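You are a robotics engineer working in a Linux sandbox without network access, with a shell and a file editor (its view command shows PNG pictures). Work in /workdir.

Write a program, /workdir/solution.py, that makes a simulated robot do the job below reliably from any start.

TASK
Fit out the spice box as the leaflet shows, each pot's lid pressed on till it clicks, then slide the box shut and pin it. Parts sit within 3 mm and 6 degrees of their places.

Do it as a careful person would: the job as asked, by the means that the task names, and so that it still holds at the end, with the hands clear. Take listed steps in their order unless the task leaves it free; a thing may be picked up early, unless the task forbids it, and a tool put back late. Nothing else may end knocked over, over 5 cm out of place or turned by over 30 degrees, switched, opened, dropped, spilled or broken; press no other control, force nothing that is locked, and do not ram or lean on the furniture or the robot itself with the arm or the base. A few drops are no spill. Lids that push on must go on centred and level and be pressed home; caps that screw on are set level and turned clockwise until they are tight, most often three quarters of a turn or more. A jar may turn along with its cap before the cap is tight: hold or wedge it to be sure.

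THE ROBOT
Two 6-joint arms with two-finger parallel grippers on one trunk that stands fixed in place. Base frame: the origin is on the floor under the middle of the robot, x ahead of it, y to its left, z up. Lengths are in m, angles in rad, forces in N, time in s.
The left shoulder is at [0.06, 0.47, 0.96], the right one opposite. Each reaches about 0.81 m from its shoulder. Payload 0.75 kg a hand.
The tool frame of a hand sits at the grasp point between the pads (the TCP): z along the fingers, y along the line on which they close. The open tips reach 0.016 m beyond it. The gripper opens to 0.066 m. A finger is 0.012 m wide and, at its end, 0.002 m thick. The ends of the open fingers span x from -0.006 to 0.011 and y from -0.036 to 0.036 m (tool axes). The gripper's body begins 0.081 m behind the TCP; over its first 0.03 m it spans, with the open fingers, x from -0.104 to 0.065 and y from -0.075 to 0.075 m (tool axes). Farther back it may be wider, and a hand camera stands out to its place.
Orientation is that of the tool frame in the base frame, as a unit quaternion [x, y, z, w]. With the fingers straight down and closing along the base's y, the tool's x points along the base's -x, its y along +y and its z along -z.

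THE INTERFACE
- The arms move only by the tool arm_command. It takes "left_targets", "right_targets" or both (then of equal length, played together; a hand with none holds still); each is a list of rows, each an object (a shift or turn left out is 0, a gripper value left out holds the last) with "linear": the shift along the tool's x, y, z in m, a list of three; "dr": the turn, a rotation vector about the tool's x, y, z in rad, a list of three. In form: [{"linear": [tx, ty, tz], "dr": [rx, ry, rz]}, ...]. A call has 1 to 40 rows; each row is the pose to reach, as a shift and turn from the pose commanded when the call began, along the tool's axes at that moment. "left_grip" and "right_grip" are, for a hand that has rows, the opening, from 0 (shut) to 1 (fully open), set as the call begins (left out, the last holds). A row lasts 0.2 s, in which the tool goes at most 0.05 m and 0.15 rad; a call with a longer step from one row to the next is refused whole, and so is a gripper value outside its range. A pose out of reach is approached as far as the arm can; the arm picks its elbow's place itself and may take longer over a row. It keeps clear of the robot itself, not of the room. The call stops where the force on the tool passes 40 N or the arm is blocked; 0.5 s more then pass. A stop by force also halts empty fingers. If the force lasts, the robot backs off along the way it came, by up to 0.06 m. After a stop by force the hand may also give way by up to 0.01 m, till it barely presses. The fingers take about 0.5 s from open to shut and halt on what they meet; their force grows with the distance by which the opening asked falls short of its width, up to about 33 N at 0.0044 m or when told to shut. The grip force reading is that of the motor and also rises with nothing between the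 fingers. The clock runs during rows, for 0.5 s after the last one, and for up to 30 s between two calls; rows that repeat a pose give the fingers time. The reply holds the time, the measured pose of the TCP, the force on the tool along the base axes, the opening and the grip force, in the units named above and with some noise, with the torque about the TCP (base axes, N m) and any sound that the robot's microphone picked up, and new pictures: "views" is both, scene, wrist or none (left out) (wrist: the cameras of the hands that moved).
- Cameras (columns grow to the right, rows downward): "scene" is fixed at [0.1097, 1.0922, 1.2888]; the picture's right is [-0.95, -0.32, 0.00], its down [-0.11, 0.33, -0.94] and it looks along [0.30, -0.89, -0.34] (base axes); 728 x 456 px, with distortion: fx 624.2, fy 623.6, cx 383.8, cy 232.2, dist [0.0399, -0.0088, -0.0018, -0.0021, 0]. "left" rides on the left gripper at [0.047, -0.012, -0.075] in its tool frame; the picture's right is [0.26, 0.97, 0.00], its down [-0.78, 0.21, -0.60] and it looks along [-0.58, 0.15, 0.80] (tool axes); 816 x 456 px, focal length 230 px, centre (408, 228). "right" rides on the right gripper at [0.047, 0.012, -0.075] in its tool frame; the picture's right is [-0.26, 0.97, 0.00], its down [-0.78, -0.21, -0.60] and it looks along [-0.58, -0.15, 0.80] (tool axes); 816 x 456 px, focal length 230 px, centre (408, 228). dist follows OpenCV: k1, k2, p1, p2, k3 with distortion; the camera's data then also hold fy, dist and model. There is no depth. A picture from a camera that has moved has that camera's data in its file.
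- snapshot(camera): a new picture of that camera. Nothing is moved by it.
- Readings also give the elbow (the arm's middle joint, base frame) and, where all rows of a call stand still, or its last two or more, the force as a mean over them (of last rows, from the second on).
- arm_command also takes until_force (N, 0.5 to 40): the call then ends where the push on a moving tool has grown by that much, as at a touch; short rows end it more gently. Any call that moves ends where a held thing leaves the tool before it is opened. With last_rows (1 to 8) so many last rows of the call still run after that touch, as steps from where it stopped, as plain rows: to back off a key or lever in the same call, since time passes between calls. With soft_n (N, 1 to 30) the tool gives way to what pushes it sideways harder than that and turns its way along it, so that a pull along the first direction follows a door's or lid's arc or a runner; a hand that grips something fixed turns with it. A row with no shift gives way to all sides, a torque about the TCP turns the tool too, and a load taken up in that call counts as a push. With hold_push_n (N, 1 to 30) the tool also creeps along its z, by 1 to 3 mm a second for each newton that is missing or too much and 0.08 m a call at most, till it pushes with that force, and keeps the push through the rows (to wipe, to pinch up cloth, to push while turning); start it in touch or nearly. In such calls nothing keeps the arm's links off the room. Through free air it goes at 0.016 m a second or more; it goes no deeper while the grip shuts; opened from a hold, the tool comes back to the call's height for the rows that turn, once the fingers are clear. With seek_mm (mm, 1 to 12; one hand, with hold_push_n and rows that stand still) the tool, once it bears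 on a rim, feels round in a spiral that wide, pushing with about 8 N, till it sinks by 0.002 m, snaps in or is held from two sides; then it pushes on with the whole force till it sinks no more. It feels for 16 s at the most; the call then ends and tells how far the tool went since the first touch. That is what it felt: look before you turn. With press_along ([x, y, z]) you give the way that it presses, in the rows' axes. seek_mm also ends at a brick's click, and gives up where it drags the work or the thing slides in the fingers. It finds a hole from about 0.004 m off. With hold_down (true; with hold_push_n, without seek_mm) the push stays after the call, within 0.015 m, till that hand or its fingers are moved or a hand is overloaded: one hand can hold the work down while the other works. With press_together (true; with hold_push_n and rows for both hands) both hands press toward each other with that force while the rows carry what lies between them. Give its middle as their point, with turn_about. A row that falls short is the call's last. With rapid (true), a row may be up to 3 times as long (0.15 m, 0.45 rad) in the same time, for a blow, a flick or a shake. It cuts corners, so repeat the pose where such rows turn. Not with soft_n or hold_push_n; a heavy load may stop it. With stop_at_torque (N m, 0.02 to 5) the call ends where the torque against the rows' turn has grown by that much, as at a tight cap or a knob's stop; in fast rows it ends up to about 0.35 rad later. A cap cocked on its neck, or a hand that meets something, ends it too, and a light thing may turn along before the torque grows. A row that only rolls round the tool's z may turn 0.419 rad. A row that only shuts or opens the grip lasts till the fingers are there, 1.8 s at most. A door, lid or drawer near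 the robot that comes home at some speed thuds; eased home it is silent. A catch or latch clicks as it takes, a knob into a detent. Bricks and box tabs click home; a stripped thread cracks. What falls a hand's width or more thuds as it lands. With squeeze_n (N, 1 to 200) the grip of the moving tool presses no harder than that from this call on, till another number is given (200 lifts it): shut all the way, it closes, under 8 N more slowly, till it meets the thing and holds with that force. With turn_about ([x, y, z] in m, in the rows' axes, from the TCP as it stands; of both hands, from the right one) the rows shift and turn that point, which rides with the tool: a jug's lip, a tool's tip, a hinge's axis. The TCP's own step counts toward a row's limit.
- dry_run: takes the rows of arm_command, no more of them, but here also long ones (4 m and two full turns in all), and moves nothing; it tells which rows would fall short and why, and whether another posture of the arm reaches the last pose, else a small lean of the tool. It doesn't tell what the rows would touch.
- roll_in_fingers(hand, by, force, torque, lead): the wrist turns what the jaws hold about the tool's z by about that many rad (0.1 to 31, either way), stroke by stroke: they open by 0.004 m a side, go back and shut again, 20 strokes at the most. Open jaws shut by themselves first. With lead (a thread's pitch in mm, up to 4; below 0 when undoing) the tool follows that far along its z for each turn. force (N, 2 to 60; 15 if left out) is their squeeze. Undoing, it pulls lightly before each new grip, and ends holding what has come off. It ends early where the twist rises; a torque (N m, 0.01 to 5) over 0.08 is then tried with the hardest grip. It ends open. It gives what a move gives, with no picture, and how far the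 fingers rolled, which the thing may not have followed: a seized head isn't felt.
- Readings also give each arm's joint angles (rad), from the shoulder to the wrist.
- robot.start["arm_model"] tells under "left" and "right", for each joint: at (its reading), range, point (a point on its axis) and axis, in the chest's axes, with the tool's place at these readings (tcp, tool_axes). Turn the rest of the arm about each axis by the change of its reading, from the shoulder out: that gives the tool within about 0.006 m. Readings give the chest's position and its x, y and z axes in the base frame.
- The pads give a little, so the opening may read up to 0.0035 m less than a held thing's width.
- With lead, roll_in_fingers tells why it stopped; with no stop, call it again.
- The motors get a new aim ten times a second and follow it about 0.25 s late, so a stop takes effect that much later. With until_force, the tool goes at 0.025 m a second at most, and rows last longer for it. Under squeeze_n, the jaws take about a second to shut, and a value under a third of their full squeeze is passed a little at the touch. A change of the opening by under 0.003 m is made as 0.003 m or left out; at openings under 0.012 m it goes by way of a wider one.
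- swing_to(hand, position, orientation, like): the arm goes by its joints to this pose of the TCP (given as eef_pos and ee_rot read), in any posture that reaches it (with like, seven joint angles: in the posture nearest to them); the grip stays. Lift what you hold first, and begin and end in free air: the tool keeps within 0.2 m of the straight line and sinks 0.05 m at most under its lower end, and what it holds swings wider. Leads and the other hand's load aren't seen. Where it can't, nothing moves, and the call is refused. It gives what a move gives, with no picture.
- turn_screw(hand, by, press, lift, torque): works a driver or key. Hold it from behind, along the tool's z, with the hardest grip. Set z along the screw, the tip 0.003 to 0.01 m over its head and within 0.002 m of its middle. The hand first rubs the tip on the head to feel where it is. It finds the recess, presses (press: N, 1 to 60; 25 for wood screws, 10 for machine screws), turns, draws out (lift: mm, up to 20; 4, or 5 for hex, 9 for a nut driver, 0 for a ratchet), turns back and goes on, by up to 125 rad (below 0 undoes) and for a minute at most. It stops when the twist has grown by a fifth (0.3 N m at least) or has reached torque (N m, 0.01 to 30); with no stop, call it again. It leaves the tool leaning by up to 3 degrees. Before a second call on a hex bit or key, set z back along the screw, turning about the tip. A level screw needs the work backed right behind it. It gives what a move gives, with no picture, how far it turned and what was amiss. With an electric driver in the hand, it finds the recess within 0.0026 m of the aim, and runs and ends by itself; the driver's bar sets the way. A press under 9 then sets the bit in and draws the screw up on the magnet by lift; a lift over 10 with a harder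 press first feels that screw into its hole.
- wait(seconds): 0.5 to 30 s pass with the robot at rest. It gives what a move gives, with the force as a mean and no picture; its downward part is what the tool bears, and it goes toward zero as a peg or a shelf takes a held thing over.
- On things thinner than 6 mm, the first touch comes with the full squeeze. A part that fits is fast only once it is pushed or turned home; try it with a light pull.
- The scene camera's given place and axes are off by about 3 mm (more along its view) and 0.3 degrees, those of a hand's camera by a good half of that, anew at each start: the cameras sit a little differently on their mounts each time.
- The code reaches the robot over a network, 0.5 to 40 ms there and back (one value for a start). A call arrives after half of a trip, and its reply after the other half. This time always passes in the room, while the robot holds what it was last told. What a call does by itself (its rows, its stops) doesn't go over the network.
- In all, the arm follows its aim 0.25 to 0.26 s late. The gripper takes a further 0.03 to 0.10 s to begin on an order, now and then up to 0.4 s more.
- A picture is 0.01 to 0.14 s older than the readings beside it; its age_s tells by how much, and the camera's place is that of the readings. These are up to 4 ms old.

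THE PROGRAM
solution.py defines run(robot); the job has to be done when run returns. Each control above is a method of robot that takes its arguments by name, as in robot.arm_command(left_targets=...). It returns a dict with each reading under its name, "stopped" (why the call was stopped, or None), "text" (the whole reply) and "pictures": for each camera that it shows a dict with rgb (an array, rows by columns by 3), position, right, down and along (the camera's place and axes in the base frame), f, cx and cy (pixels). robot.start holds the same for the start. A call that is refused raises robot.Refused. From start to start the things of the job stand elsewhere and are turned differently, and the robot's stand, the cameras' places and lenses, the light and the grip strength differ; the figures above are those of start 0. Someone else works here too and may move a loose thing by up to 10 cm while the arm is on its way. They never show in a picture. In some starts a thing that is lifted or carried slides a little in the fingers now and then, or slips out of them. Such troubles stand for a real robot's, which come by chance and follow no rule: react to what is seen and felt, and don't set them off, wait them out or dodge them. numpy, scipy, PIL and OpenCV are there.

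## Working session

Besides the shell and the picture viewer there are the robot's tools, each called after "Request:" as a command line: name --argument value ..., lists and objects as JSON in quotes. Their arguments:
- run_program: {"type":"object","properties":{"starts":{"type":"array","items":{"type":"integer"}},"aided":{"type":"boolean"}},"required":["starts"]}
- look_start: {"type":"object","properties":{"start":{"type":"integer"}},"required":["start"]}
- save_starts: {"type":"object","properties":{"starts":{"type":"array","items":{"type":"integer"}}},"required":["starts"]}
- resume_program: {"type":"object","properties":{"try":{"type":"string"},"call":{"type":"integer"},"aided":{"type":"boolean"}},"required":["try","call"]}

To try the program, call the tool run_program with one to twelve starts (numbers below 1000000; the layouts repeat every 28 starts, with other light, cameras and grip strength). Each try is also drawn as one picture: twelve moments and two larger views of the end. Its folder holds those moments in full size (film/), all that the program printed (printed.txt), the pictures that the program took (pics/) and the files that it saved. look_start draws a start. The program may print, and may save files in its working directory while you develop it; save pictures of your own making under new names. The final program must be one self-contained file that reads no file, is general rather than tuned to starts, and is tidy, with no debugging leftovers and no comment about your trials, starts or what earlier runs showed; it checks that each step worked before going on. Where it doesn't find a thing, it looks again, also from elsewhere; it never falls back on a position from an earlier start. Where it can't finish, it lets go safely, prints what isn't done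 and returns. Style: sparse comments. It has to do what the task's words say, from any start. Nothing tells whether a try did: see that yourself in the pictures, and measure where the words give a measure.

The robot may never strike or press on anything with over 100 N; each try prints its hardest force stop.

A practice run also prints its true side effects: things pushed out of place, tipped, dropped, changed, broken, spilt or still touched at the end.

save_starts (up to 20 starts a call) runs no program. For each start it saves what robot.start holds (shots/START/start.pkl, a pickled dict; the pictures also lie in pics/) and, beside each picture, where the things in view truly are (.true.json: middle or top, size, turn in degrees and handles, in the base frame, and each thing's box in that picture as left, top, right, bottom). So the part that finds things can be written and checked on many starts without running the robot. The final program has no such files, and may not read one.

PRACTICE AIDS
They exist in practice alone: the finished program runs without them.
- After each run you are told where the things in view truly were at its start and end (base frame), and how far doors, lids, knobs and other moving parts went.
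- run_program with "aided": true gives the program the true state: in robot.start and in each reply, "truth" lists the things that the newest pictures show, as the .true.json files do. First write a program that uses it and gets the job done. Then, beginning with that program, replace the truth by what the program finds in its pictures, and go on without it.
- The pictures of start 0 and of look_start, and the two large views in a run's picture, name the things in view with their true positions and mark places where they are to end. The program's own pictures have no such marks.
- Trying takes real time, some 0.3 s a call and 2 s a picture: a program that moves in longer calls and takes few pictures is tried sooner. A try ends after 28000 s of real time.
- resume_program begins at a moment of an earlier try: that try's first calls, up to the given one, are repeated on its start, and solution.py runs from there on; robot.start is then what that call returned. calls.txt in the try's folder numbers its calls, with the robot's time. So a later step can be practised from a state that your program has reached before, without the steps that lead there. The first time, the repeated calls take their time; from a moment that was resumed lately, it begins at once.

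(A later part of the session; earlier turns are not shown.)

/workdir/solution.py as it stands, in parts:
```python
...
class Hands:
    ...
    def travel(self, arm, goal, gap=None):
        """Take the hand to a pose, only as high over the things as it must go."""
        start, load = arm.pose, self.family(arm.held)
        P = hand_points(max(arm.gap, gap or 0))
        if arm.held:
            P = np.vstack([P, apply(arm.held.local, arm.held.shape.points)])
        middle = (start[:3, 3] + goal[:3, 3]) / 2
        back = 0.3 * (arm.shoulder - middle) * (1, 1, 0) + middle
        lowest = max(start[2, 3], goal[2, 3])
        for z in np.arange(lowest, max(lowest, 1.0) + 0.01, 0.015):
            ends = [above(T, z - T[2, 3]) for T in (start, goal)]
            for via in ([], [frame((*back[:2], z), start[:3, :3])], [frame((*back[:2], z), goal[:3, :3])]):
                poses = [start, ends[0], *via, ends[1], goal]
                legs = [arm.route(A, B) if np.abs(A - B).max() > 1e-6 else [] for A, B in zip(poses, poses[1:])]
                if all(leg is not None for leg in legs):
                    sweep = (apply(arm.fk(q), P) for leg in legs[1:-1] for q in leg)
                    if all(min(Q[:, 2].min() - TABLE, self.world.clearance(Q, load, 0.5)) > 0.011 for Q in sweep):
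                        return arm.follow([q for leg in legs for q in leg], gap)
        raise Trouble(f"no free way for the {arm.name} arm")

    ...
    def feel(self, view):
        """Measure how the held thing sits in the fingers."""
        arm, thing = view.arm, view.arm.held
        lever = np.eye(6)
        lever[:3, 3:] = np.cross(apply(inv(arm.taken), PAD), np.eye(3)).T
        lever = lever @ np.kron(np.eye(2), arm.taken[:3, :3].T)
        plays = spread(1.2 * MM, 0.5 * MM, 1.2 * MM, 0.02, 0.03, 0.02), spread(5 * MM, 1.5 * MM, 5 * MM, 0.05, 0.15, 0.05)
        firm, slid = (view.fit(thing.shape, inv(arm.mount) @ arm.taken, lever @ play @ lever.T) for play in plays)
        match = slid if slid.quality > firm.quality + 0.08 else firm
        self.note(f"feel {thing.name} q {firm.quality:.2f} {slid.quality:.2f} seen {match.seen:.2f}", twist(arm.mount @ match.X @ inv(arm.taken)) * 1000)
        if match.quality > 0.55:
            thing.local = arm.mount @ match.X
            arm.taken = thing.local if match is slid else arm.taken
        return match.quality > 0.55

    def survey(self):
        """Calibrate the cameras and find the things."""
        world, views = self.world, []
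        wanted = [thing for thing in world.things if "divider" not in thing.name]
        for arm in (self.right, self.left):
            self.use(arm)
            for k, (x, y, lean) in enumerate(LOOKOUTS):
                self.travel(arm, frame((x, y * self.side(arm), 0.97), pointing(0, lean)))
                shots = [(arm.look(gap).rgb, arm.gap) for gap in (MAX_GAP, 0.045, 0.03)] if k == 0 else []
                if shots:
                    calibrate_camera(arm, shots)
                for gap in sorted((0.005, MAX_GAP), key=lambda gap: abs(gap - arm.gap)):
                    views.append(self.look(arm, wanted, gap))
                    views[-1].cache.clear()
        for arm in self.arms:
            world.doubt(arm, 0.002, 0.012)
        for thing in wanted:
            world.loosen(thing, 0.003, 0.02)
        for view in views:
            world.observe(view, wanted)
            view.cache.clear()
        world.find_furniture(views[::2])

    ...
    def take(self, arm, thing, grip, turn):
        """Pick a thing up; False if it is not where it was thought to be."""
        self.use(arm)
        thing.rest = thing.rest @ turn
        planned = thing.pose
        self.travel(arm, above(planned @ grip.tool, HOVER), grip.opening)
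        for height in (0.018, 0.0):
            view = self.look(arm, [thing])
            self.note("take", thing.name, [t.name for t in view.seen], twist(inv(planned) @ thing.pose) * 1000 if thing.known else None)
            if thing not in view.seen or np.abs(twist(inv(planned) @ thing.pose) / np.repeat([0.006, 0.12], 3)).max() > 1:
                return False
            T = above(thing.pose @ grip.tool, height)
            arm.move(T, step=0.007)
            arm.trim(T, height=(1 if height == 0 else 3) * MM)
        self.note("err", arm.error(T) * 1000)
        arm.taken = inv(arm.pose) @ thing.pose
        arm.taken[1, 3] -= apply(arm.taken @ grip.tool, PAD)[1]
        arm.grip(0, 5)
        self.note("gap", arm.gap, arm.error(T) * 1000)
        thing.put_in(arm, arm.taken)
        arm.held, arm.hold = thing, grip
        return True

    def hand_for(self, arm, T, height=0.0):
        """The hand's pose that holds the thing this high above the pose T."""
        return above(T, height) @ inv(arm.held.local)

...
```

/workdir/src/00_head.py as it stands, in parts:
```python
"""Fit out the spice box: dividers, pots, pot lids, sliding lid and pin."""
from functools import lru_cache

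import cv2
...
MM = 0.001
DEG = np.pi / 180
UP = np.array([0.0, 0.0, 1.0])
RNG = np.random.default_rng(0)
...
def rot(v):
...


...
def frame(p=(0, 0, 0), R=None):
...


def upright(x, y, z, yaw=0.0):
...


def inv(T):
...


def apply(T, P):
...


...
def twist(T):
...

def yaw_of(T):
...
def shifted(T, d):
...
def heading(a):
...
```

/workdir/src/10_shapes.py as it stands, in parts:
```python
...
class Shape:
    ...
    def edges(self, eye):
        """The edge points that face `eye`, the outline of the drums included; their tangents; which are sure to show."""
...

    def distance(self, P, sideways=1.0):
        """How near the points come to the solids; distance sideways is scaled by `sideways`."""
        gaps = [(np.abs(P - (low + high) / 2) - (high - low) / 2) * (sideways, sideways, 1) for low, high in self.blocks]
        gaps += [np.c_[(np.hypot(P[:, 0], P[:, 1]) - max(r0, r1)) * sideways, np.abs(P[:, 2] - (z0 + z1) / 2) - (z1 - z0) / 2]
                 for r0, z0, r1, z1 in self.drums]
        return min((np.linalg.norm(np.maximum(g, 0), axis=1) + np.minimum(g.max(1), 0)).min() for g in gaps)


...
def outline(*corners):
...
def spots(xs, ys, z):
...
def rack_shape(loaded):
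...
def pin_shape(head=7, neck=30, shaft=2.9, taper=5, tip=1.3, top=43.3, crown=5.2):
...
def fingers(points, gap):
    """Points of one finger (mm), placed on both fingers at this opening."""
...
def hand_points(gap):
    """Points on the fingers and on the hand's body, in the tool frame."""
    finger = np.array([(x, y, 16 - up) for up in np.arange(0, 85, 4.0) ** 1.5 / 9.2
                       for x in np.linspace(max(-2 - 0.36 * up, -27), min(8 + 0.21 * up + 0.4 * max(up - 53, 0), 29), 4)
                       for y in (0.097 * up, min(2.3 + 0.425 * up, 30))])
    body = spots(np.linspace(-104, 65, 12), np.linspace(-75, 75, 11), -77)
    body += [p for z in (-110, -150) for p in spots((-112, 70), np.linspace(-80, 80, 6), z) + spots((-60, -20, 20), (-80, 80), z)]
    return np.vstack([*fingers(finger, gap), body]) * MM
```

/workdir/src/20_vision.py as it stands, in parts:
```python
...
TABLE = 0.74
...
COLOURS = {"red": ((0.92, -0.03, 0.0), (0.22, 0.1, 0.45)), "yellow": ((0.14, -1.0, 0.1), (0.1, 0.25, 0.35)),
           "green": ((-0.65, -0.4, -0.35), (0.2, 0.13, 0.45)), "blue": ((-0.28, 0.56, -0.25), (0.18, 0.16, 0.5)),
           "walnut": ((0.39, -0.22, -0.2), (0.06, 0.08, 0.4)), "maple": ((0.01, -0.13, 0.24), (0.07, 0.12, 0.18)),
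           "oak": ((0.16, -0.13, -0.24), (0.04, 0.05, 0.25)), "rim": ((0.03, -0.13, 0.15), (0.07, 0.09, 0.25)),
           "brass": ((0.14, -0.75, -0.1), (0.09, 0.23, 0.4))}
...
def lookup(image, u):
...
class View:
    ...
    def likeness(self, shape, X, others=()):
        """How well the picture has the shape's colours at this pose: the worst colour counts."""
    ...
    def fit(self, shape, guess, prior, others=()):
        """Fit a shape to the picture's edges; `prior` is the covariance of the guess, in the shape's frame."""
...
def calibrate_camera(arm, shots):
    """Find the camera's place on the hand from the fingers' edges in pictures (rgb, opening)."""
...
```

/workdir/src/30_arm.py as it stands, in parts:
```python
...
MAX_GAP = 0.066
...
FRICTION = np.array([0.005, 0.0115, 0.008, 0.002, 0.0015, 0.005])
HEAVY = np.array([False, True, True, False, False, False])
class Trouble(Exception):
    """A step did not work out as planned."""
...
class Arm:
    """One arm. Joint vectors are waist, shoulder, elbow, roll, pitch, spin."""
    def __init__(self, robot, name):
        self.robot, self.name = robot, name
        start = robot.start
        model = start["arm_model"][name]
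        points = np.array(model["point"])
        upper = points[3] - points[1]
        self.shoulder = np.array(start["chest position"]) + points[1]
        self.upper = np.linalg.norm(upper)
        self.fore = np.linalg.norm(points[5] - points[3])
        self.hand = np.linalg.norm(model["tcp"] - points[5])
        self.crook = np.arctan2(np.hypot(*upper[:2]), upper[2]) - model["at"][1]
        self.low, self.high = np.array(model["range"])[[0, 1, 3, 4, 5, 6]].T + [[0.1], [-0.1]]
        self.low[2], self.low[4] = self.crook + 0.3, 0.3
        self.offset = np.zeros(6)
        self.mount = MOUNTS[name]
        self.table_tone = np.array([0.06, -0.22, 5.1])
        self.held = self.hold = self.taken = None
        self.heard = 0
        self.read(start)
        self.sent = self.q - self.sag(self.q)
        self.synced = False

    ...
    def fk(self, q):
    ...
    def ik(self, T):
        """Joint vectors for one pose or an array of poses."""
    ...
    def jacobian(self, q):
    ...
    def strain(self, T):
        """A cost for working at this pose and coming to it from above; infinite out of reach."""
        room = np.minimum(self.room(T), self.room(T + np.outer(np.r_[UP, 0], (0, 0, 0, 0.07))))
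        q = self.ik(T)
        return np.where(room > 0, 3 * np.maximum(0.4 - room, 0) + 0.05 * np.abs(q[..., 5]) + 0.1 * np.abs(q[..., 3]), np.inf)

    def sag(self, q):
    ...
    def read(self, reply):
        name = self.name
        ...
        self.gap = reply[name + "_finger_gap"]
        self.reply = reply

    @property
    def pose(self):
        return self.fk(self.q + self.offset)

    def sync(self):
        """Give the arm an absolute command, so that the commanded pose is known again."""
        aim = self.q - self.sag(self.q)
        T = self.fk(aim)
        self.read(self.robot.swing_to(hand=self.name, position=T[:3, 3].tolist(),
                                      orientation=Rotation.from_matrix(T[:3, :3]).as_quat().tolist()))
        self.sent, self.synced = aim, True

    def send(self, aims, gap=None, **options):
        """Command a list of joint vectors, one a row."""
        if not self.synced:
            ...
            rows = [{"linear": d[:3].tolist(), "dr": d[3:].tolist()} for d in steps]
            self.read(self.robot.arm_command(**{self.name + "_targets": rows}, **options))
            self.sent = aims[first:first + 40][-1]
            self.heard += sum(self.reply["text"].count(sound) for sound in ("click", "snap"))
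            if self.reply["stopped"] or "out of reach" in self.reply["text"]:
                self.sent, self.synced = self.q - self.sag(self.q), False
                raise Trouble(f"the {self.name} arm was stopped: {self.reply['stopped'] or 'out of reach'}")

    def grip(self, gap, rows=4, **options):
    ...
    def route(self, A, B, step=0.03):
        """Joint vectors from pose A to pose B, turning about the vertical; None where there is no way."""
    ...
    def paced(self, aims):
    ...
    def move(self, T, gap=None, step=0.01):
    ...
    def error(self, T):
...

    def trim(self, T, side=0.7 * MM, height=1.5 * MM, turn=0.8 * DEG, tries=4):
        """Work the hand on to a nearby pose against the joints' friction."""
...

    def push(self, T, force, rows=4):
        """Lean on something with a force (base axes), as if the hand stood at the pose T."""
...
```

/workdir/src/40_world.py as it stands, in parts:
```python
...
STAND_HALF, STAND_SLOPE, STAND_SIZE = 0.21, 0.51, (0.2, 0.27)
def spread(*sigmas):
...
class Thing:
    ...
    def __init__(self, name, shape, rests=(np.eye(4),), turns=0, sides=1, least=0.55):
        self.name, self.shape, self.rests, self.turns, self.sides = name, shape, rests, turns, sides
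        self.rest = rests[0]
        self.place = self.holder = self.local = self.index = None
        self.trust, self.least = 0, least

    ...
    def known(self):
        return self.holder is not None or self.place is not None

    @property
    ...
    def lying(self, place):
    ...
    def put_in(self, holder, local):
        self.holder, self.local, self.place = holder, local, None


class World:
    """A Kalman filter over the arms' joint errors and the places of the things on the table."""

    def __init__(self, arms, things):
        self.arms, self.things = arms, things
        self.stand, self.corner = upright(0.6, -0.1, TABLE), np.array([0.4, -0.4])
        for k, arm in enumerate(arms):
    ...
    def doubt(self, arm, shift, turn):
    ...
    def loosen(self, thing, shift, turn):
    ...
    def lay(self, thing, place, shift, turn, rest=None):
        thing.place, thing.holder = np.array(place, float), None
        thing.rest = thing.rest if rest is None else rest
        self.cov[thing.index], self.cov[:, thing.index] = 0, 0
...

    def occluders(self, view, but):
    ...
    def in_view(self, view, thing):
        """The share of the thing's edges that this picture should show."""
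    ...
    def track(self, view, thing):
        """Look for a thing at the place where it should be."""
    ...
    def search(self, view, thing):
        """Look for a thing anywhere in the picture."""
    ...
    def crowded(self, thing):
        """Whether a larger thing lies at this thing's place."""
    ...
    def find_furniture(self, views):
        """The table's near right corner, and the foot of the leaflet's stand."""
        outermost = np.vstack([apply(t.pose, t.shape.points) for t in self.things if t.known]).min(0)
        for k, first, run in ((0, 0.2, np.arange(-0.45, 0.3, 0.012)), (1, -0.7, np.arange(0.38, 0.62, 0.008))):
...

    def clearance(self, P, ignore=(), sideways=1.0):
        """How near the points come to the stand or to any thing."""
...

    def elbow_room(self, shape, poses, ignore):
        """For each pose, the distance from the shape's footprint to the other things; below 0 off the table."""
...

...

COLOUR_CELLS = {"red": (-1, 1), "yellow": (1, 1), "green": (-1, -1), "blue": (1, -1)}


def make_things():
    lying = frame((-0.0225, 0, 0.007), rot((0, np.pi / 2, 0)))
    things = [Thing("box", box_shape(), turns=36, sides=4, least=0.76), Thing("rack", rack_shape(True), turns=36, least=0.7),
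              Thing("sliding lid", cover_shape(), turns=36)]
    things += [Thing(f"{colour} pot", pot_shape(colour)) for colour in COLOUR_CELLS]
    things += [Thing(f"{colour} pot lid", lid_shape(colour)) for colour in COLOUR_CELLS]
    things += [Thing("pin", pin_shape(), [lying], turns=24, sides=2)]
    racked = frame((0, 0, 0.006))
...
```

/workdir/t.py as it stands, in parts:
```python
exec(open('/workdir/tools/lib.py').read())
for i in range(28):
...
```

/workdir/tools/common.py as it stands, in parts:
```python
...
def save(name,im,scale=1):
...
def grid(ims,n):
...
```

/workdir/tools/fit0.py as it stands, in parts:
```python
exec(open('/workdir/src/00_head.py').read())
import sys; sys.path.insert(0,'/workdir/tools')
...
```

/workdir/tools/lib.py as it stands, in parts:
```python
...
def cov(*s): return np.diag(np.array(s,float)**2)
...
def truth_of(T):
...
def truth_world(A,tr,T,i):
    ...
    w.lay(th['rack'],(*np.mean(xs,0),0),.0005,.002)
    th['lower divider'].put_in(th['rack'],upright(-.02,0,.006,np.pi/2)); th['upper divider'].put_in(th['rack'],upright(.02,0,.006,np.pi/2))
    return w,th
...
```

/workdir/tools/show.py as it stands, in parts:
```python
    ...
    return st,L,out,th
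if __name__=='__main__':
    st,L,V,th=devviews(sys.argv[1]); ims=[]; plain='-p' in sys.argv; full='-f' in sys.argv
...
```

```bash
cd /workdir; cp -r src src_old; python3 - <<'E'
import re
def sub(f,a,b):
    s=open(f).read(); assert s.count(a)==1,(f,a,s.count(a)); open(f,'w').write(s.replace(a,b))
f='src/00_head.py'
sub(f,"from functools import lru_cache\n","from collections import namedtuple\nfrom functools import lru_cache\n")
f='src/10_shapes.py'
sub(f,'''    def distance(self, P, sideways=1.0):
        """How near the points come to the solids; distance sideways is scaled by `sideways`."""
''','''    def distance(self, P, sideways=1.0):
        """How near the points come to the solids, up to 3 cm; distance sideways is scaled by `sideways`."""
        P = P[(np.abs(P - self.middle) < self.high - self.middle + 0.03).all(1)]
''')
sub(f,"np.minimum(g.max(1), 0)).min() for g in gaps)","np.minimum(g.max(1), 0)).min(initial=0.03) for g in gaps)")
sub(f,"for z in (-110, -150) for p in","for z in (-110, -150, -200) for p in")
f='src/30_arm.py'
sub(f,'''        return np.where(room > 0, 3 * np.maximum(0.4 - room, 0) + 0.05 * np.abs(q[..., 5]) + 0.1 * np.abs(q[..., 3]), np.inf)''',
'''        cost = 3 * np.maximum(0.4 - room, 0) + 30 * np.maximum(-room, 0) + 0.05 * np.abs(q[..., 5]) + 0.1 * np.abs(q[..., 3])
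        return np.where(room > -0.035, cost, np.inf)''')
sub(f,'''        self.reply = reply

''','''        self.reply = reply

    def call(self, control, **arguments):
        try:
            self.read(getattr(self.robot, control)(**arguments))
        except self.robot.Refused as refusal:
            self.synced = False
            raise Trouble(f"the {self.name} arm refused a move: {refusal}") from None
        self.heard += sum(self.reply["text"].count(sound) for sound in ("click", "snap"))

    @property
    def emptied(self):
        return self.held is not None and self.gap < 0.3 * self.hold.width

''')
sub(f,'''        self.read(self.robot.swing_to(hand=self.name, position=T[:3, 3].tolist(),
                                      orientation=Rotation.from_matrix(T[:3, :3]).as_quat().tolist()))
''','''        self.call("swing_to", hand=self.name, position=T[:3, 3].tolist(), like=list(self.reply[self.name + "_joint angles"]),
                  orientation=Rotation.from_matrix(T[:3, :3]).as_quat().tolist())
''')
sub(f,'''            self.read(self.robot.arm_command(**{self.name + "_targets": rows}, **options))
            self.sent = aims[first:first + 40][-1]
            self.heard += sum(self.reply["text"].count(sound) for sound in ("click", "snap"))
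            if self.reply["stopped"] or "out of reach" in self.reply["text"]:
                self.sent, self.synced = self.q - self.sag(self.q), False
                raise Trouble(f"the {self.name} arm was stopped: {self.reply['stopped'] or 'out of reach'}")
''','''            self.call("arm_command", **{self.name + "_targets": rows}, **options)
            self.sent = aims[first:first + 40][-1]
            if self.reply["stopped"] or "out of reach" in self.reply["text"]:
                self.sent, self.synced = self.q - self.sag(self.q), False
                raise Trouble(f"the {self.name} arm was stopped: {self.reply['stopped'] or 'out of reach'}")
            if self.emptied:
                raise Trouble(f"the {self.held.name} slipped out")
''')
s=open(f).read()
a=s.index("    def trim("); b=s.index("    def push(")
s=s[:a]+'''    def trim(self, T, side=0.7 * MM, height=1.5 * MM, turn=0.8 * DEG, point=(0, 0, 0)):
        """Work the hand on to a nearby pose against the joints' friction, measured at a point of the tool frame."""
        scale = np.array([side, side, height, 1.5 * turn, 1.5 * turn, turn])
        weigh = np.eye(6)
        weigh[:3, 3:] = np.cross(np.eye(3), T[:3, :3] @ point).T
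        weigh, effort = weigh / scale[:, None], 0
        for _ in range(4):
            e = weigh @ self.error(T)
            effort = effort + self.error(T)[:3]
            if np.abs(e).max() < 1 or np.linalg.norm(effort) > 0.015:
                break
            J = weigh @ self.jacobian(self.q + self.offset)
            step = np.zeros(6)
            step[~HEAVY] = np.linalg.lstsq(J[:, ~HEAVY], e, rcond=None)[0]
            if np.abs(e - J @ step).max() > 0.85:
                step = np.linalg.solve(J, e)
            lead = self.sent - self.q + self.sag(self.q)
            slack = np.maximum(0.85 * FRICTION - np.sign(step) * lead, 0)
            step = np.where(np.abs(step) > np.where(HEAVY, 0.0015, 0.0007), step + np.sign(step) * slack, 0)
            self.send(self.paced([self.sent + step * 0.7, self.sent + step]))

'''+s[b:]
open(f,'w').write(s)

f='src/40_world.py'
sub(f,"        self.place = self.holder = self.local = self.index = None\n","        self.place = self.holder = self.local = self.index = self.last = None\n")
sub(f,'''        self.holder, self.local, self.place = holder, local, None
''','''        self.holder, self.local, self.place = holder, local, None

    def lose(self):
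        self.last = self.pose[:2, 3] if self.known else self.last
        self.holder = self.place = None

    def points(self, pose=None):
        return apply(self.pose if pose is None else pose, self.shape.points)
''')
sub(f,'''        return self.holder is not None or self.place is not None
''','''        return self.holder.known if isinstance(self.holder, Thing) else self.holder is not None or self.place is not None
''')
sub(f,"        thing.place, thing.holder = np.array(place, float), None\n","        thing.place, thing.holder = np.array(place) * (1.0, 1.0, bool(thing.turns)), None\n")
sub(f,"np.vstack([apply(t.pose, t.shape.points) for t in self.things if t.known])","np.vstack([t.points() for t in self.things if t.known])")
s=open(f).read()
a=s.index("    def elbow_room("); b=s.index("COLOUR_CELLS =")
s=s[:a]+'''    def on_table(self, P):
        """How far sets of points keep from the table's near and right edges."""
        return (P[..., :2] - self.corner).min((-1, -2))

    def observe(self, view, seek=()):
        """Update from one picture; returns the things that it showed. Those to seek are searched for anywhere in it."""
        arm = view.arm
        moved = np.linalg.norm(view.q - arm.seen_at)
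        self.cov[arm.index, arm.index] += np.eye(6) * (0.0008 ** 2 + 0.002 ** 2 * moved)
        arm.seen_at, seen = view.q, []
        for thing in self.things:
            share = self.in_view(view, thing) if thing.place is not None else 0
            if share > 0.15 and not self.crowded(thing) and self.track(view, thing):
                thing.trust = min(thing.trust + 1, 3)
            elif thing.holder is not None:
                continue
            elif (share > 0.8 or thing in seek) and self.search(view, thing):
                thing.trust = 1
            else:
                thing.trust -= int(share > 0.8 or thing.place is not None and self.crowded(thing))
                if thing.trust <= 0:
                    thing.lose()
                continue
            seen.append(thing)
        return seen + [t for t in seek if isinstance(t.holder, Thing) and t.holder in seen and self.locate(view, t)]

    def locate(self, view, thing):
        """Measure where a part sits in its holder."""
        X, others = inv(view.camera) @ thing.pose, self.occluders(view, thing)
        match = view.fit(thing.shape, X, spread(2.5 * MM, 2.5 * MM, 0.4 * MM, 0.006, 0.006, 0.01 * bool(thing.turns)), others)
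        if hasattr(self, "note"): self.note("locate", thing.name, f"q {match.quality:.2f} seen {match.seen:.2f} like {view.likeness(thing.shape, match.X, others):.2f}", twist(inv(X) @ match.X) * 1000)
        if match.quality > 0.55 and match.seen > 0.2:
            thing.local = thing.local @ inv(X) @ match.X
            return True
        return False


def footprint(P, step=0.012):
    """Points on and within the outline that the points P have from above."""
    hull = cv2.convexHull(np.float32(P[:, :2]))[:, 0]
    hull = np.vstack([hull, hull[:1]])
    way = np.r_[0, np.cumsum(np.linalg.norm(np.diff(hull, axis=0), axis=1))]
    at = np.linspace(0, way[-1], int(way[-1] / step) + 1, endpoint=False)
    rim = np.c_[np.interp(at, way, hull[:, 0]), np.interp(at, way, hull[:, 1]), 0 * at]
    return np.vstack([rim, (rim[::3] + rim.mean(0)) / 2, rim.mean(0)])


def placed(poses, P):
    return P @ np.swapaxes(poses[..., :3, :3], -1, -2) + poses[..., None, :3, 3]


def distance_from(outline, P):
    """How far sets of points keep from the outline that some other points have from above."""
    origin, cell = np.array([0.1, -0.85]), 0.002
    free = np.ones((800, 450), np.uint8)
    cv2.fillConvexPoly(free, cv2.convexHull(np.int32(np.rint((outline[:, :2] - origin) / cell))), 0)
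    return lookup(cv2.distanceTransform(free, cv2.DIST_L2, 5) * cell, (P[..., :2] - origin) / cell).min(-1)


'''+s[b:]
open(f,'w').write(s)
E
cat > src/50_hands.py <<'E'
# ---------------------------------------------------------------- looking, taking and putting

PAD = np.array([3, 0, 13]) * MM
HOVER = 0.04
TURNS = np.array([upright(0, 0, 0, k * np.pi / 12) for k in range(24)])
LOOKOUTS = [(0.35, 0.1, 0), (0.42, 0.1, 0.25), (0.52, 0.15, 0.4), (0.55, 0.42, 0.4), (0.43, 0.42, 0.25), (0.33, 0.33, 0)]

Way = namedtuple("Way", "cost arm grip turn")


def above(T, height):
    return T + np.outer(np.r_[UP, 0], (0, 0, 0, height))


def within(A, B, shift, turn):
    d = twist(inv(A) @ B)
    return np.linalg.norm(d[:3]) < shift and np.linalg.norm(d[3:]) < turn


class Grip:
    """A hand pose in a thing's frame; `turns` are the thing's poses that come to the same hold.

    Lengths in mm: the width held, the openings to come and to go with, and the room that the hand needs.
    """

    def __init__(self, point, yaw, lean, width, opening, release, cost=0.0, rest=np.eye(4), tight=2.5, turns=TURNS[:1]):
        R = pointing(yaw, lean)
        self.tool, self.turns = inv(rest) @ frame(np.array(point) * MM - R @ PAD, R), turns
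        self.width, self.opening, self.release, self.tight = np.array([width, opening, release, tight]) * MM
        self.cost = cost + abs(lean)


class Hands:
    def __init__(self, robot):
        self.robot = robot
        self.left, self.right = self.arms = [Arm(robot, "left"), Arm(robot, "right")]
        self.world = World(self.arms, make_things())
        self.things = {thing.name: thing for thing in self.world.things}

    def side(self, arm):
        return 1 if arm is self.left else -1

    def family(self, thing):
        return [t for t in self.world.things if thing and (t is thing or t.holder is thing)]

    def travel(self, arm, goal, gap=None):
        """Take the hand to a pose, only as high over the things as it must go."""
        start, load = arm.pose, self.family(arm.held)
        P = hand_points(round(max(arm.gap, gap or 0), 3))
        if arm.held:
            P = np.vstack([P, arm.held.points(arm.held.local)])
        floor = TABLE + 0.035 * any(not t.known for t in self.world.things)
        middle = (start[:3, 3] + goal[:3, 3]) / 2
        back = 0.3 * (arm.shoulder - middle) * (1, 1, 0) + middle
        ahead = pointing(np.arctan2(*(back - arm.shoulder)[1::-1]))
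        lowest = max(start[2, 3], goal[2, 3])
        for z in np.arange(lowest, max(lowest, 1.0) + 0.01, 0.015):
            ends = [above(T, z - T[2, 3]) for T in (start, goal)]
            for via in ([], *([frame((*back[:2], z), R)] for R in (start[:3, :3], goal[:3, :3], ahead))):
                poses = [start, ends[0], *via, ends[1], goal]
                legs = [arm.route(A, B) if np.abs(A - B).max() > 1e-6 else [] for A, B in zip(poses, poses[1:])]
                if all(leg is not None for leg in legs):
                    sweep = (apply(arm.fk(q), P) for leg in legs[1:-1] for q in leg)
                    if all(min(Q[:, 2].min() - floor, self.world.clearance(Q, load, 0.5)) > 0.011 for Q in sweep):
                        return arm.follow([q for leg in legs for q in leg], gap)
        raise Trouble(f"no free way for the {arm.name} arm")

    def park(self, arm):
        rest = frame((0.24, 0.52 * self.side(arm), 0.98), pointing(0))
        if np.linalg.norm(arm.error(rest)[:3]) > 0.05:
            self.travel(arm, rest)

    def use(self, arm):
        self.park(self.right if arm is self.left else self.left)

    def look(self, arm, seek=(), gap=None):
        view = arm.look(gap)
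        view.felt = arm.held and self.feel(view)
        view.seen = self.world.observe(view, seek)
        return view

    def feel(self, view):
        """Measure how the held thing sits in the fingers."""
        arm, thing = view.arm, view.arm.held
        lever = np.eye(6)
        lever[:3, 3:] = np.cross(apply(inv(arm.taken), PAD), np.eye(3)).T
        lever = lever @ np.kron(np.eye(2), arm.taken[:3, :3].T)
        plays = spread(1.2 * MM, 0.5 * MM, 1.2 * MM, 0.02, 0.03, 0.02), spread(5 * MM, 1.5 * MM, 5 * MM, 0.05, 0.15, 0.05)
        firm, slid = (view.fit(thing.shape, inv(arm.mount) @ arm.taken, lever @ play @ lever.T) for play in plays)
        match = slid if slid.quality > firm.quality + 0.08 else firm
        self.note(f"feel {thing.name} q {firm.quality:.2f} {slid.quality:.2f} seen {match.seen:.2f} gap {arm.gap * 1000:.1f}", twist(arm.mount @ match.X @ inv(arm.taken)) * 1000)
        if match.quality > 0.55:
            thing.local = arm.mount @ match.X
            arm.taken = thing.local if match is slid else arm.taken
        return match.quality > 0.55

    def survey(self):
        """Calibrate the cameras and find the things."""
        world, views = self.world, []
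        wanted = [thing for thing in world.things if "divider" not in thing.name]
        for arm in (self.right, self.left):
            self.use(arm)
            for k, (x, y, lean) in enumerate(LOOKOUTS):
                self.travel(arm, frame((x, y * self.side(arm), 0.97), pointing(0, lean)))
                if k == 0:
                    calibrate_camera(arm, [(arm.look(gap).rgb, arm.gap) for gap in (MAX_GAP, 0.045, 0.03)])
                for gap in sorted((0.005, MAX_GAP), key=lambda gap: abs(gap - arm.gap)):
                    views.append(self.look(arm, [t for t in wanted if not t.known], gap))
                    views[-1].cache.clear()
        for arm in self.arms:
            world.doubt(arm, 0.002, 0.012)
        for thing in wanted:
            world.loosen(thing, 0.003, 0.02)
        for view in views:
            world.observe(view, [t for t in wanted if not t.known])
            view.cache.clear()
        world.find_furniture(views[::2])

    def inspect(self, point, seek):
        """Look at a point of the table, each time from a somewhat different side."""
        holding = [arm for arm in self.arms if arm.held]
        aim = np.array([-0.09, 0, 0.12 + 0.05 * bool(holding) + RNG.uniform(0, 0.03)])
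        options = []
        for arm in holding or self.arms:
            for yaw in np.arange(12) * np.pi / 6:
                for R in (pointing(yaw, lean) for lean in (0, 0.25, 0.5)):
                    T = frame(np.r_[point, TABLE + 0.02] - R @ aim, R)
                    options.append((arm.strain(T) + np.hypot(*R[:2, 2]) + RNG.uniform(0, 0.8), arm, T))
        for cost, arm, T in sorted(options, key=lambda option: option[0]):
            if cost < np.inf and self.world.clearance(apply(T, hand_points(MAX_GAP)), self.family(arm.held)) > 0.02:
                self.use(arm)
                self.travel(arm, T, None if holding else MAX_GAP)
                return self.look(arm, seek).seen
        return []

    def find(self, thing):
        """Look for a thing, first round the place where it was, then all over the table."""
        last = thing.pose[:2, 3] if thing.known else thing.last
        points = [] if last is None else [last + RNG.normal(0, 0.015 * k, 2) for k in range(4)]
        points += [(x, y) for x in (0.42, 0.64) for y in np.linspace(-0.48, 0.36, 5)[::1 if x < 0.5 else -1]]
        for k, point in enumerate(points):
            if k == 4:
                thing.lose()
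            if thing in self.inspect(point, [thing] + [t for t in self.world.things if not t.known and t is not thing]):
                return
        raise Trouble(f"the {thing.name} is nowhere to be seen")

    def best_pose(self, grip, poses, costs, gap, ignore, limit=np.inf):
        """Of some poses of a thing, the cheapest at which the hand has room with this grip: its cost and number."""
        P, best = hand_points(gap), None
        P = np.vstack([P + h * UP for h in (0, 0, 0, 0)])
        lift = np.repeat([0, 0.015, 0.035, 0.06], len(P) // 4)[:, None] * UP
        for k in np.argsort(costs)[:60]:
            if costs[k] >= limit:
                break
            Q = apply(poses[k] @ grip.tool, P) + lift
            if Q[:, 2].min() < TABLE + 1 * MM:
                break
            room = self.world.clearance(Q, ignore)
            if room > grip.tight and costs[k] + 100 * max(0.01 - room, 0) < limit:
                limit, best = costs[k] + 100 * max(0.01 - room, 0), k
        return limit, best

    def ways(self, thing, grips, arms, ignore=(), spare=1.5):
        """The ways to take a thing where it lies, from the cheapest to those that cost `spare` more."""
        options = [(arm.strain(thing.pose @ grip.turns @ grip.tool) + grip.cost, arm, grip) for arm in arms for grip in grips]
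        ways, limit = [], np.inf
        for costs, arm, grip in sorted(options, key=lambda option: option[0].min()):
            cost, k = self.best_pose(grip, thing.pose @ grip.turns, costs, grip.opening, [*self.family(thing), *ignore], limit)
            if k is not None:
                ways.append(Way(cost, arm, grip, grip.turns[k]))
                limit = min(limit, cost + spare)
        return sorted(ways, key=lambda way: way.cost)

    def plan(self, thing, ways, goals, costs=0.0):
        """The cheapest of the ways to get a thing to one of the goals: the way, and the goal's number."""
        limit, best = np.inf, (None, None)
        for way in ways:
            total = way.cost + costs + way.arm.strain(goals @ way.grip.tool)
            limit, k = self.best_pose(way.grip, goals, total, way.grip.release, self.family(thing), limit)
            best = best if k is None else (way, k)
        return best

    def take(self, thing, way):
        """Pick a thing up; False if it is not where it was thought to be."""
        arm, grip, planned = way.arm, way.grip, thing.pose
        self.use(arm)
        self.travel(arm, above(planned @ way.turn @ grip.tool, HOVER), grip.opening)
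        for height in (0.018, 0.0):
            seen = thing in self.look(arm, [thing]).seen
            self.note("take", thing.name, seen, twist(inv(planned) @ thing.pose) * 1000 if thing.known else None)
            if not (thing.known and (seen or height == 0) and within(planned, thing.pose, 0.007, 0.12)):
                arm.move(above(arm.pose, 0.02))
                if not seen:
                    self.find(thing)
                return False
            T = above(thing.pose @ way.turn @ grip.tool, height)
            arm.move(T, step=0.007)
            if arm.error(T)[2] < -0.006:
                raise Trouble(f"the fingers came down on something at the {thing.name}")
            arm.trim(T, height=(1 if height == 0 else 3) * MM)
        self.note("err", arm.error(T) * 1000)
        arm.taken = inv(arm.pose) @ thing.pose @ way.turn
        arm.taken[1, 3] -= apply(arm.taken @ grip.tool, PAD)[1]
        arm.grip(0, 5)
        self.note("gap", round(arm.gap * 1000, 1), arm.error(T) * 1000)
        if not max(0.3 * grip.width, grip.width - 4.5 * MM) < arm.gap < grip.width + 2.5 * MM:
            arm.grip(grip.opening)
            raise Trouble(f"the fingers did not close on the {thing.name} as they should")
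        arm.origin = thing.pose @ way.turn, thing.holder
        thing.put_in(arm, arm.taken)
        arm.held, arm.hold = thing, grip
        return True

    def hand_for(self, arm, T, height=0.0):
        """The hand's pose that holds the thing this high above the pose T."""
        return above(T, height) @ inv(arm.held.local)

    def steer(self, arm, T, lead=(0, 0, 0), **tolerances):
        """Move the held thing to a nearby pose; its point `lead` matters most. False if it comes down on something."""
        goal = self.hand_for(arm, T)
        arm.move(goal, step=0.007)
        if arm.error(goal)[2] < -0.005:
            return False
        arm.trim(goal, point=apply(arm.held.local, lead), **tolerances)
        return True

    def lift(self, arm):
        arm.move(above(arm.pose, 0.022))
        self.look(arm)

    def let_go(self, arm, holder=None):
        thing, T = arm.held, arm.held.pose
        arm.held, thing.trust = None, 2
        if holder:
            thing.put_in(holder, inv(holder.pose) @ T)
        else:
            thing.rest = thing.rests[0]
            base = T @ inv(thing.rest)
            self.world.lay(thing, (*base[:2, 3], yaw_of(base)), 0.002, 0.04)
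        arm.grip(arm.hold.release, 5)
        arm.move(above(arm.pose, HOVER), step=0.015)

    def put_down(self, arm, T, holder=None):
        self.travel(arm, self.hand_for(arm, T, 0.025))
        self.look(arm)
        self.steer(arm, above(T, 0.012), side=1.5 * MM, height=3 * MM, turn=1.2 * DEG)
        arm.move(self.hand_for(arm, T, -0.001), step=0.005)
        self.let_go(arm, holder)

    def recover(self):
        """Get both hands empty and clear after a mishap."""
        for arm in self.arms:
            thing = arm.held
            if arm.emptied:
                thing.lose()
                arm.held = None
            if arm.held:
                arm.move(above(arm.pose, 0.03))
                self.look(arm)
                self.put_down(arm, *arm.origin)
            elif arm.pose[2, 3] < TABLE + 0.13:
                arm.move(above(arm.pose, HOVER))

    def note(self, *words):
        pass
E
sed -i 's/self.held = self.hold = self.taken = None/self.held = self.hold = self.taken = self.origin = None/' src/30_arm.py
cat > src/55_room.py <<'E'
# ---------------------------------------------------------------- making room

LEANS = (0, 0.15, 0.3, 0.45, 0.6, 0.75, 0.9, 1.0)
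FLIPS = (0, np.pi)
PIN_HEAD, PIN_SHAFT = (15.5, 0, 8.3), (-6, 0, 6.5)


def skewed(point, angle):
    """The pose of the lying pin that is turned about the vertical through a point."""
    pivot = frame(np.array(point) * MM)
    return (inv(PIN_LYING) @ pivot @ upright(0, 0, 0, angle) @ inv(pivot) @ PIN_LYING)[None]


# Grips to carry each kind of thing with.
CARRY = {
    "box": [Grip(point, yaw + flip, lean, 9, 30, 22) for flip in FLIPS for lean in LEANS[:5]
            for point, yaw in [((x, y, 50), 0) for x in (-22, 17) for y in (-66.5, 66.5)] + [((-69, y, 50), np.pi / 2) for y in (-20, 20)]],
    "sliding lid": [Grip((64, 0, 10 + 4 * lean), side * np.pi / 2, lean, 14, 30, 24) for side in (-1, 1) for lean in LEANS[:6]],
    "pot": [Grip((0, 0, 17), 0, lean, 50, 66, 62, turns=TURNS) for lean in LEANS],
    "pot lid": [Grip((0, 0, 13 + 3 * np.cos(lean) + 5 * np.sin(lean)), 0, lean, 14, 30, 20, tight=1.5, turns=TURNS) for lean in LEANS],
    "pin": [Grip(PIN_HEAD, flip, lean, 14, 28, 22, rest=PIN_LYING) for lean in LEANS for flip in FLIPS]
    + [Grip(PIN_SHAFT, flip, lean, 5.8, 18 + 24 * abs(skew), 14, 0.6 + abs(skew), PIN_LYING, turns=skewed(PIN_SHAFT, skew))
       for lean in LEANS for flip in FLIPS for skew in (-0.7, -0.35, 0, 0.35, 0.7)]}


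class Mover(Hands):
    """Rearranges the loose things on the table."""

    def loose(self):
        return [t for t in self.world.things if t.kind in CARRY and t.place is not None]

    def zone(self, thing, height):
        """Points of a thing, and those of the hand that will come for it, up to a height above the table."""
        P = [thing.points()]
        if thing.kind in CARRY and thing.kind != "box":
            for way in self.ways(thing, CARRY[thing.kind], self.arms, self.loose(), 0)[:1]:
                P.append(apply(thing.pose @ way.turn @ way.grip.tool, hand_points(way.grip.opening)))
        P = np.vstack(P)
        return P[(P[:, 2] < TABLE + height) | (np.arange(len(P)) < len(thing.shape.points))]

    def relocate(self, thing, merit, extra=np.zeros((0, 3)), reserved=None, gain=0.3):
        """Carry a thing to the spot that `merit` finds cheapest, or first something that lies there; False if nothing is gained.

        extra are points in the thing's frame that need room as well; reserved are points on the table to keep away from.
        """
        world, rest = self.world, thing.rests[0]
        xs, ys = np.arange(world.corner[0] + 0.03, 0.68, 0.018), np.arange(world.corner[1] + 0.03, 0.42, 0.018)
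        bases = (np.array([upright(x, y, TABLE) for x in xs for y in ys])[:, None] @ TURNS[:24 if thing.turns else 1]).reshape(-1, 4, 4)
        bases = bases[world.on_table(placed(bases, footprint(thing.points(rest), 0.02))) > 0.012]
        bases = np.vstack([[thing.pose @ inv(thing.rest)], bases])
        costs = merit(bases @ rest)
        keep = np.union1d(0, np.argsort(costs + np.linalg.norm(bases[:, :3, 3] - bases[0, :3, 3], axis=1))[:6000])
        bases, costs = bases[keep], costs[keep]

        own = footprint(np.vstack([thing.points(rest), apply(rest, extra)]))
        P, height = placed(bases, own), thing.points(rest)[:, 2].max() + 0.01
        others = [t for t in world.things if t.place is not None and t is not thing]
        fixed = [apply(world.stand, spots((-0.01, STAND_SIZE[0]), (-STAND_HALF, STAND_HALF), 0))] + [reserved] * (reserved is not None)
        gaps = np.array([distance_from(outline, P) for outline in [self.zone(t, height) for t in others] + fixed])
        crowding = np.where(gaps > 0.008, 25 * np.maximum(0.03 - gaps, 0), np.inf)
        movable = [t for t in others if t.kind in CARRY and t.kind != "box" and reserved is None]
        present = costs[0] + crowding[:, 0].sum()
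        if np.isfinite(present) and present < (costs + np.minimum(crowding, 2.0).sum(0)).min() + gain:
            return False

        ways = self.ways(thing, CARRY[thing.kind], self.arms, spare=2.5)
        if not ways:
            return self.unblock(thing)
        goals = bases[:, None] @ TURNS[:1 if thing.turns else 24:2] @ rest
        costs = costs + np.linalg.norm(bases[:, :3, 3] - bases[0, :3, 3], axis=1)
        carry = np.min([way.cost + way.arm.strain(goals @ way.grip.tool).min(1) for way in ways[:24]], 0)
        while True:
            price = np.array([2.0 if t in movable else np.inf for t in others] + [np.inf] * len(fixed))[:, None]
            total = costs + np.minimum(crowding, price).sum(0)
            total[(total > present - gain) | (np.arange(len(total)) == 0)] = np.inf
            best = (total + carry).argmin()
            offenders = [t for t, cost in zip(others, crowding[:, best]) if cost > 2.0]
            if not offenders or np.isinf(total[best]):
                break
            if self.stow(offenders[0], P[best]):
                return True
            movable.remove(offenders[0])
        total[np.isinf(crowding).any(0)] = np.inf
        some = np.argsort(total + carry)[:300]
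        goals = goals[some].reshape(-1, 4, 4)
        way, k = self.plan(thing, ways, goals, np.repeat(total[some], len(goals) // len(some)))
        self.note("relocate", thing.name, "present %.2f" % present, way and (way.arm.name, round(way.cost, 2), round(way.grip.cost, 2), twist(goals[k] @ inv(rest))[[0, 1, 5]] * 1000, "total %.2f" % total[some][k * len(some) // len(goals)]))
        if way and self.take(thing, way):
            self.lift(way.arm)
            self.put_down(way.arm, goals[k])
        return way is not None

    def ease(self, poses, grips, arms):
        """How hard it is to take a thing at these poses; beyond reach it grows with the distance."""
        cost = np.min([arm.strain(poses[:, None] @ grip.turns[::3] @ grip.tool).min(1) + grip.cost for arm in arms for grip in grips], 0)
        far = np.min([np.linalg.norm(poses[:, :2, 3] - arm.shoulder[:2], axis=1) for arm in arms], 0)
        return np.where(np.isfinite(cost), 2 * cost, 20 * far)

    def stow(self, thing, reserved):
        """Move a thing out of the way."""
        grips = [grip for grip in CARRY[thing.kind] if grip.cost < 0.5]
        arms = [self.right] if thing.turns else self.arms
        return self.relocate(thing, lambda poses: self.ease(poses, grips, arms) / 2, reserved=reserved)

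    def unblock(self, thing):
        """Move a neighbour that keeps the hand from a thing."""
        others = [t for t in self.loose() if t is not thing and t not in self.waiting]
        for way in self.ways(thing, CARRY[thing.kind], self.arms, others, 0)[:1]:
            Q = apply(thing.pose @ way.turn @ way.grip.tool, hand_points(way.grip.opening))
            for other in sorted(others, key=lambda t: t.shape.distance(apply(inv(t.pose), Q)))[:2]:
                self.waiting.append(thing)
                try:
                    if self.stow(other, np.vstack([thing.points(), Q[Q[:, 2] < other.points()[:, 2].max() + 0.01]])):
                        return True
                finally:
                    self.waiting.pop()
        return False
E
cat > src/60_job.py <<'E'
# ---------------------------------------------------------------- the job

FLOOR, GROOVE, LID_ON_POT = 0.0063, 0.057, 0.026
SHUT = upright(0.0025, 0, GROOVE)
PINNED = upright(0.0665, 0, 0.0445)
NOSE = (-0.071, 0, 0)

# Grips to fit each kind of thing with.
FIT = {
    "divider": [Grip((x, 0, 29), flip, lean, 4, 20, 12, abs(x) * 0.01) for x in (-32, -20, 20, 32) for flip in FLIPS for lean in LEANS[:4]],
    "pot": [Grip((0, y, 28.5), 0, lean, 4, 16, 8, tight=-1, turns=TURNS) for y in (-23, 23) for lean in LEANS[:2]],
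    "pot lid": CARRY["pot lid"][:2],
    "sliding lid": [Grip((64, 0, 10 + 4 * lean), side * np.pi / 2, lean, 14, 30, 24, 1.0 * (side > 0)) for side in (-1, 1) for lean in LEANS[:2]],
    "pin": [Grip(PIN_HEAD, 0, -0.6, 14, 28, 22, rest=PIN_LYING)]}


def cell(colour, z, out=0.032):
    x, y = COLOUR_CELLS[colour]
    return upright(-0.0025 + out * x, out * y, z)


class Job(Mover):
    def __init__(self, robot):
        super().__init__(robot)
        self.box, self.waiting = self.things["box"], []

    def get_ready(self):
        world, rack = self.world, self.things["rack"]
        self.survey()
        for thing in (rack, self.box):
            self.find(thing)
        rack.shape = rack_shape(False)
        for name, x in (("lower divider", -0.02), ("upper divider", 0.02)):
            T = rack.pose @ upright(x, 0, 0, np.pi / 2)
            world.lay(self.things[name], (*T[:2, 3], yaw_of(T)), 0.002, 0.01)
            self.things[name].trust = 3

    def station(self, poses):
        """How hard it is for the right hand to work on the box at these poses."""
        arm = self.right
        far = np.linalg.norm(poses[:, :2, 3] - arm.shoulder[:2], axis=1)
        cost, near = 20 * far, far < 0.55
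        ends = poses[near, None] @ [SHUT, shifted(SHUT, (0.15, 0, 0))]
        slide = np.min([arm.strain(ends @ grip.tool).max(1) + grip.cost for grip in FIT["sliding lid"]], 0)
        pin = arm.strain(poses[near, None] @ PINNED @ TURNS[::2] @ FIT["pin"][0].tool).min(1)
        overhang = self.world.on_table(ends[:, 1:, :3, 3]) < 0.03
        cost[near] = np.minimum(cost[near], 15 * np.maximum(far[near] - 0.46, 0) + slide + 0.5 * pin + overhang)
        return cost

    def stow(self, thing, reserved):
        return self.relocate(thing, self.station, reserved=reserved) if thing is self.box else super().stow(thing, reserved)

    def arrange(self):
        """Know where everything is, and have the box where the right hand can work on it."""
        for thing in self.world.things:
            if not thing.known:
                self.find(thing)
        loaded = len(self.family(self.box)) > 1
        for _ in range(8):
            if loaded and self.station(self.box.pose[None])[0] < 4 or not self.relocate(self.box, self.station, gain=0.7):
                return

    def fetch(self, thing, seats):
        """Get a thing into the right hand with a grip that suits one of the seats in the box."""
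        arm, grips = self.right, FIT[thing.kind]
        for _ in range(10):
            self.arrange()
            way, _ = self.plan(thing, self.ways(thing, grips, [arm]), self.box.pose @ seats)
            self.note("fetch", thing.name, way and (round(way.cost, 2), round(way.grip.cost, 2)))
            if thing in self.loose() and (way is None or way.cost > 2) and self.bring(thing):
                continue
            if way is None:
                break
            if self.take(thing, way):
                return self.lift(arm)
        raise Trouble(f"the {thing.name} could not be taken")

    def bring(self, thing):
        grips = FIT[thing.kind]
        hand = apply(grips[0].tool, hand_points(grips[0].opening))
        low = hand[apply(thing.rests[0], hand)[:, 2] < 0.075] if thing.turns else hand[:0]
        return self.relocate(thing, lambda poses: self.ease(poses, grips, [self.right]), low, gain=0.5)

    def hover(self, seats, height):
        """Carry the held thing to above the best of the seats, with the box in sight; returns that seat."""
        arm, box = self.right, self.box
        for _ in range(4):
            planned = box.pose
            _, k = self.plan(arm.held, [Way(0, arm, arm.hold, None)], planned @ seats)
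            if k is None:
                break
            self.travel(arm, self.hand_for(arm, planned @ seats[k], height))
            if box not in self.look(arm, [box]).seen:
                self.find(box)
            elif within(planned, box.pose, 0.008, 0.1):
                return seats[k]
        raise Trouble(f"the {arm.held.name} could not be brought over the box")

    def insert(self, seats, heights):
        """Lower the held thing into the box in stages, looking between them; returns the seat."""
        arm, box = self.right, self.box
        for _ in range(3):
            seat = self.hover(seats, heights[0])
            for height in heights[1:]:
                if not self.steer(arm, above(box.pose @ seat, height), height=3 * MM):
                    self.note("stuck")
                    break
                view = self.look(arm)
                self.note("rel", height, self.offset(seat) * 1000, box in view.seen)
            else:
                return seat
            arm.move(above(arm.pose, heights[0] - self.offset(seat)[2]))
        raise Trouble(f"the {arm.held.name} does not go in")

    def offset(self, seat):
        return twist(inv(self.box.pose @ seat) @ self.right.held.pose)

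    def press(self, seat, forces, until_heard=False):
        """Push the held thing down on to its seat, harder and harder; whether it is there."""
        arm, heard = self.right, self.right.heard
        goal = self.hand_for(arm, self.box.pose @ seat)
        for force in forces:
            arm.push(goal, -force * UP)
            self.note("push", force, arm.error(goal) * 1000)
            if until_heard and arm.heard > heard:
                break
        arm.push(goal, 0 * UP)
        self.look(arm)
        self.note("pressed", self.offset(seat) * 1000)
        return self.offset(seat)[2] < 2 * MM

    def confirm(self, thing, seat, play):
        """Check that a part that was let go sits in its seat."""
        if thing not in self.look(self.right, [self.box, thing]).seen:
            self.find(thing)
        self.note("confirm", thing.name, thing.holder and (thing.local[:3, 3] - seat[:3, 3]) * 1000)
        if thing.holder is not self.box or np.linalg.norm((thing.local - seat)[:2, 3]) > play:
            raise Trouble(f"the {thing.name} is not in its place")

    def fit_divider(self, name, yaw):
        divider, seats = self.things[name], upright(-0.0025, 0, FLOOR, yaw) @ TURNS[::12]
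        self.fetch(divider, seats)
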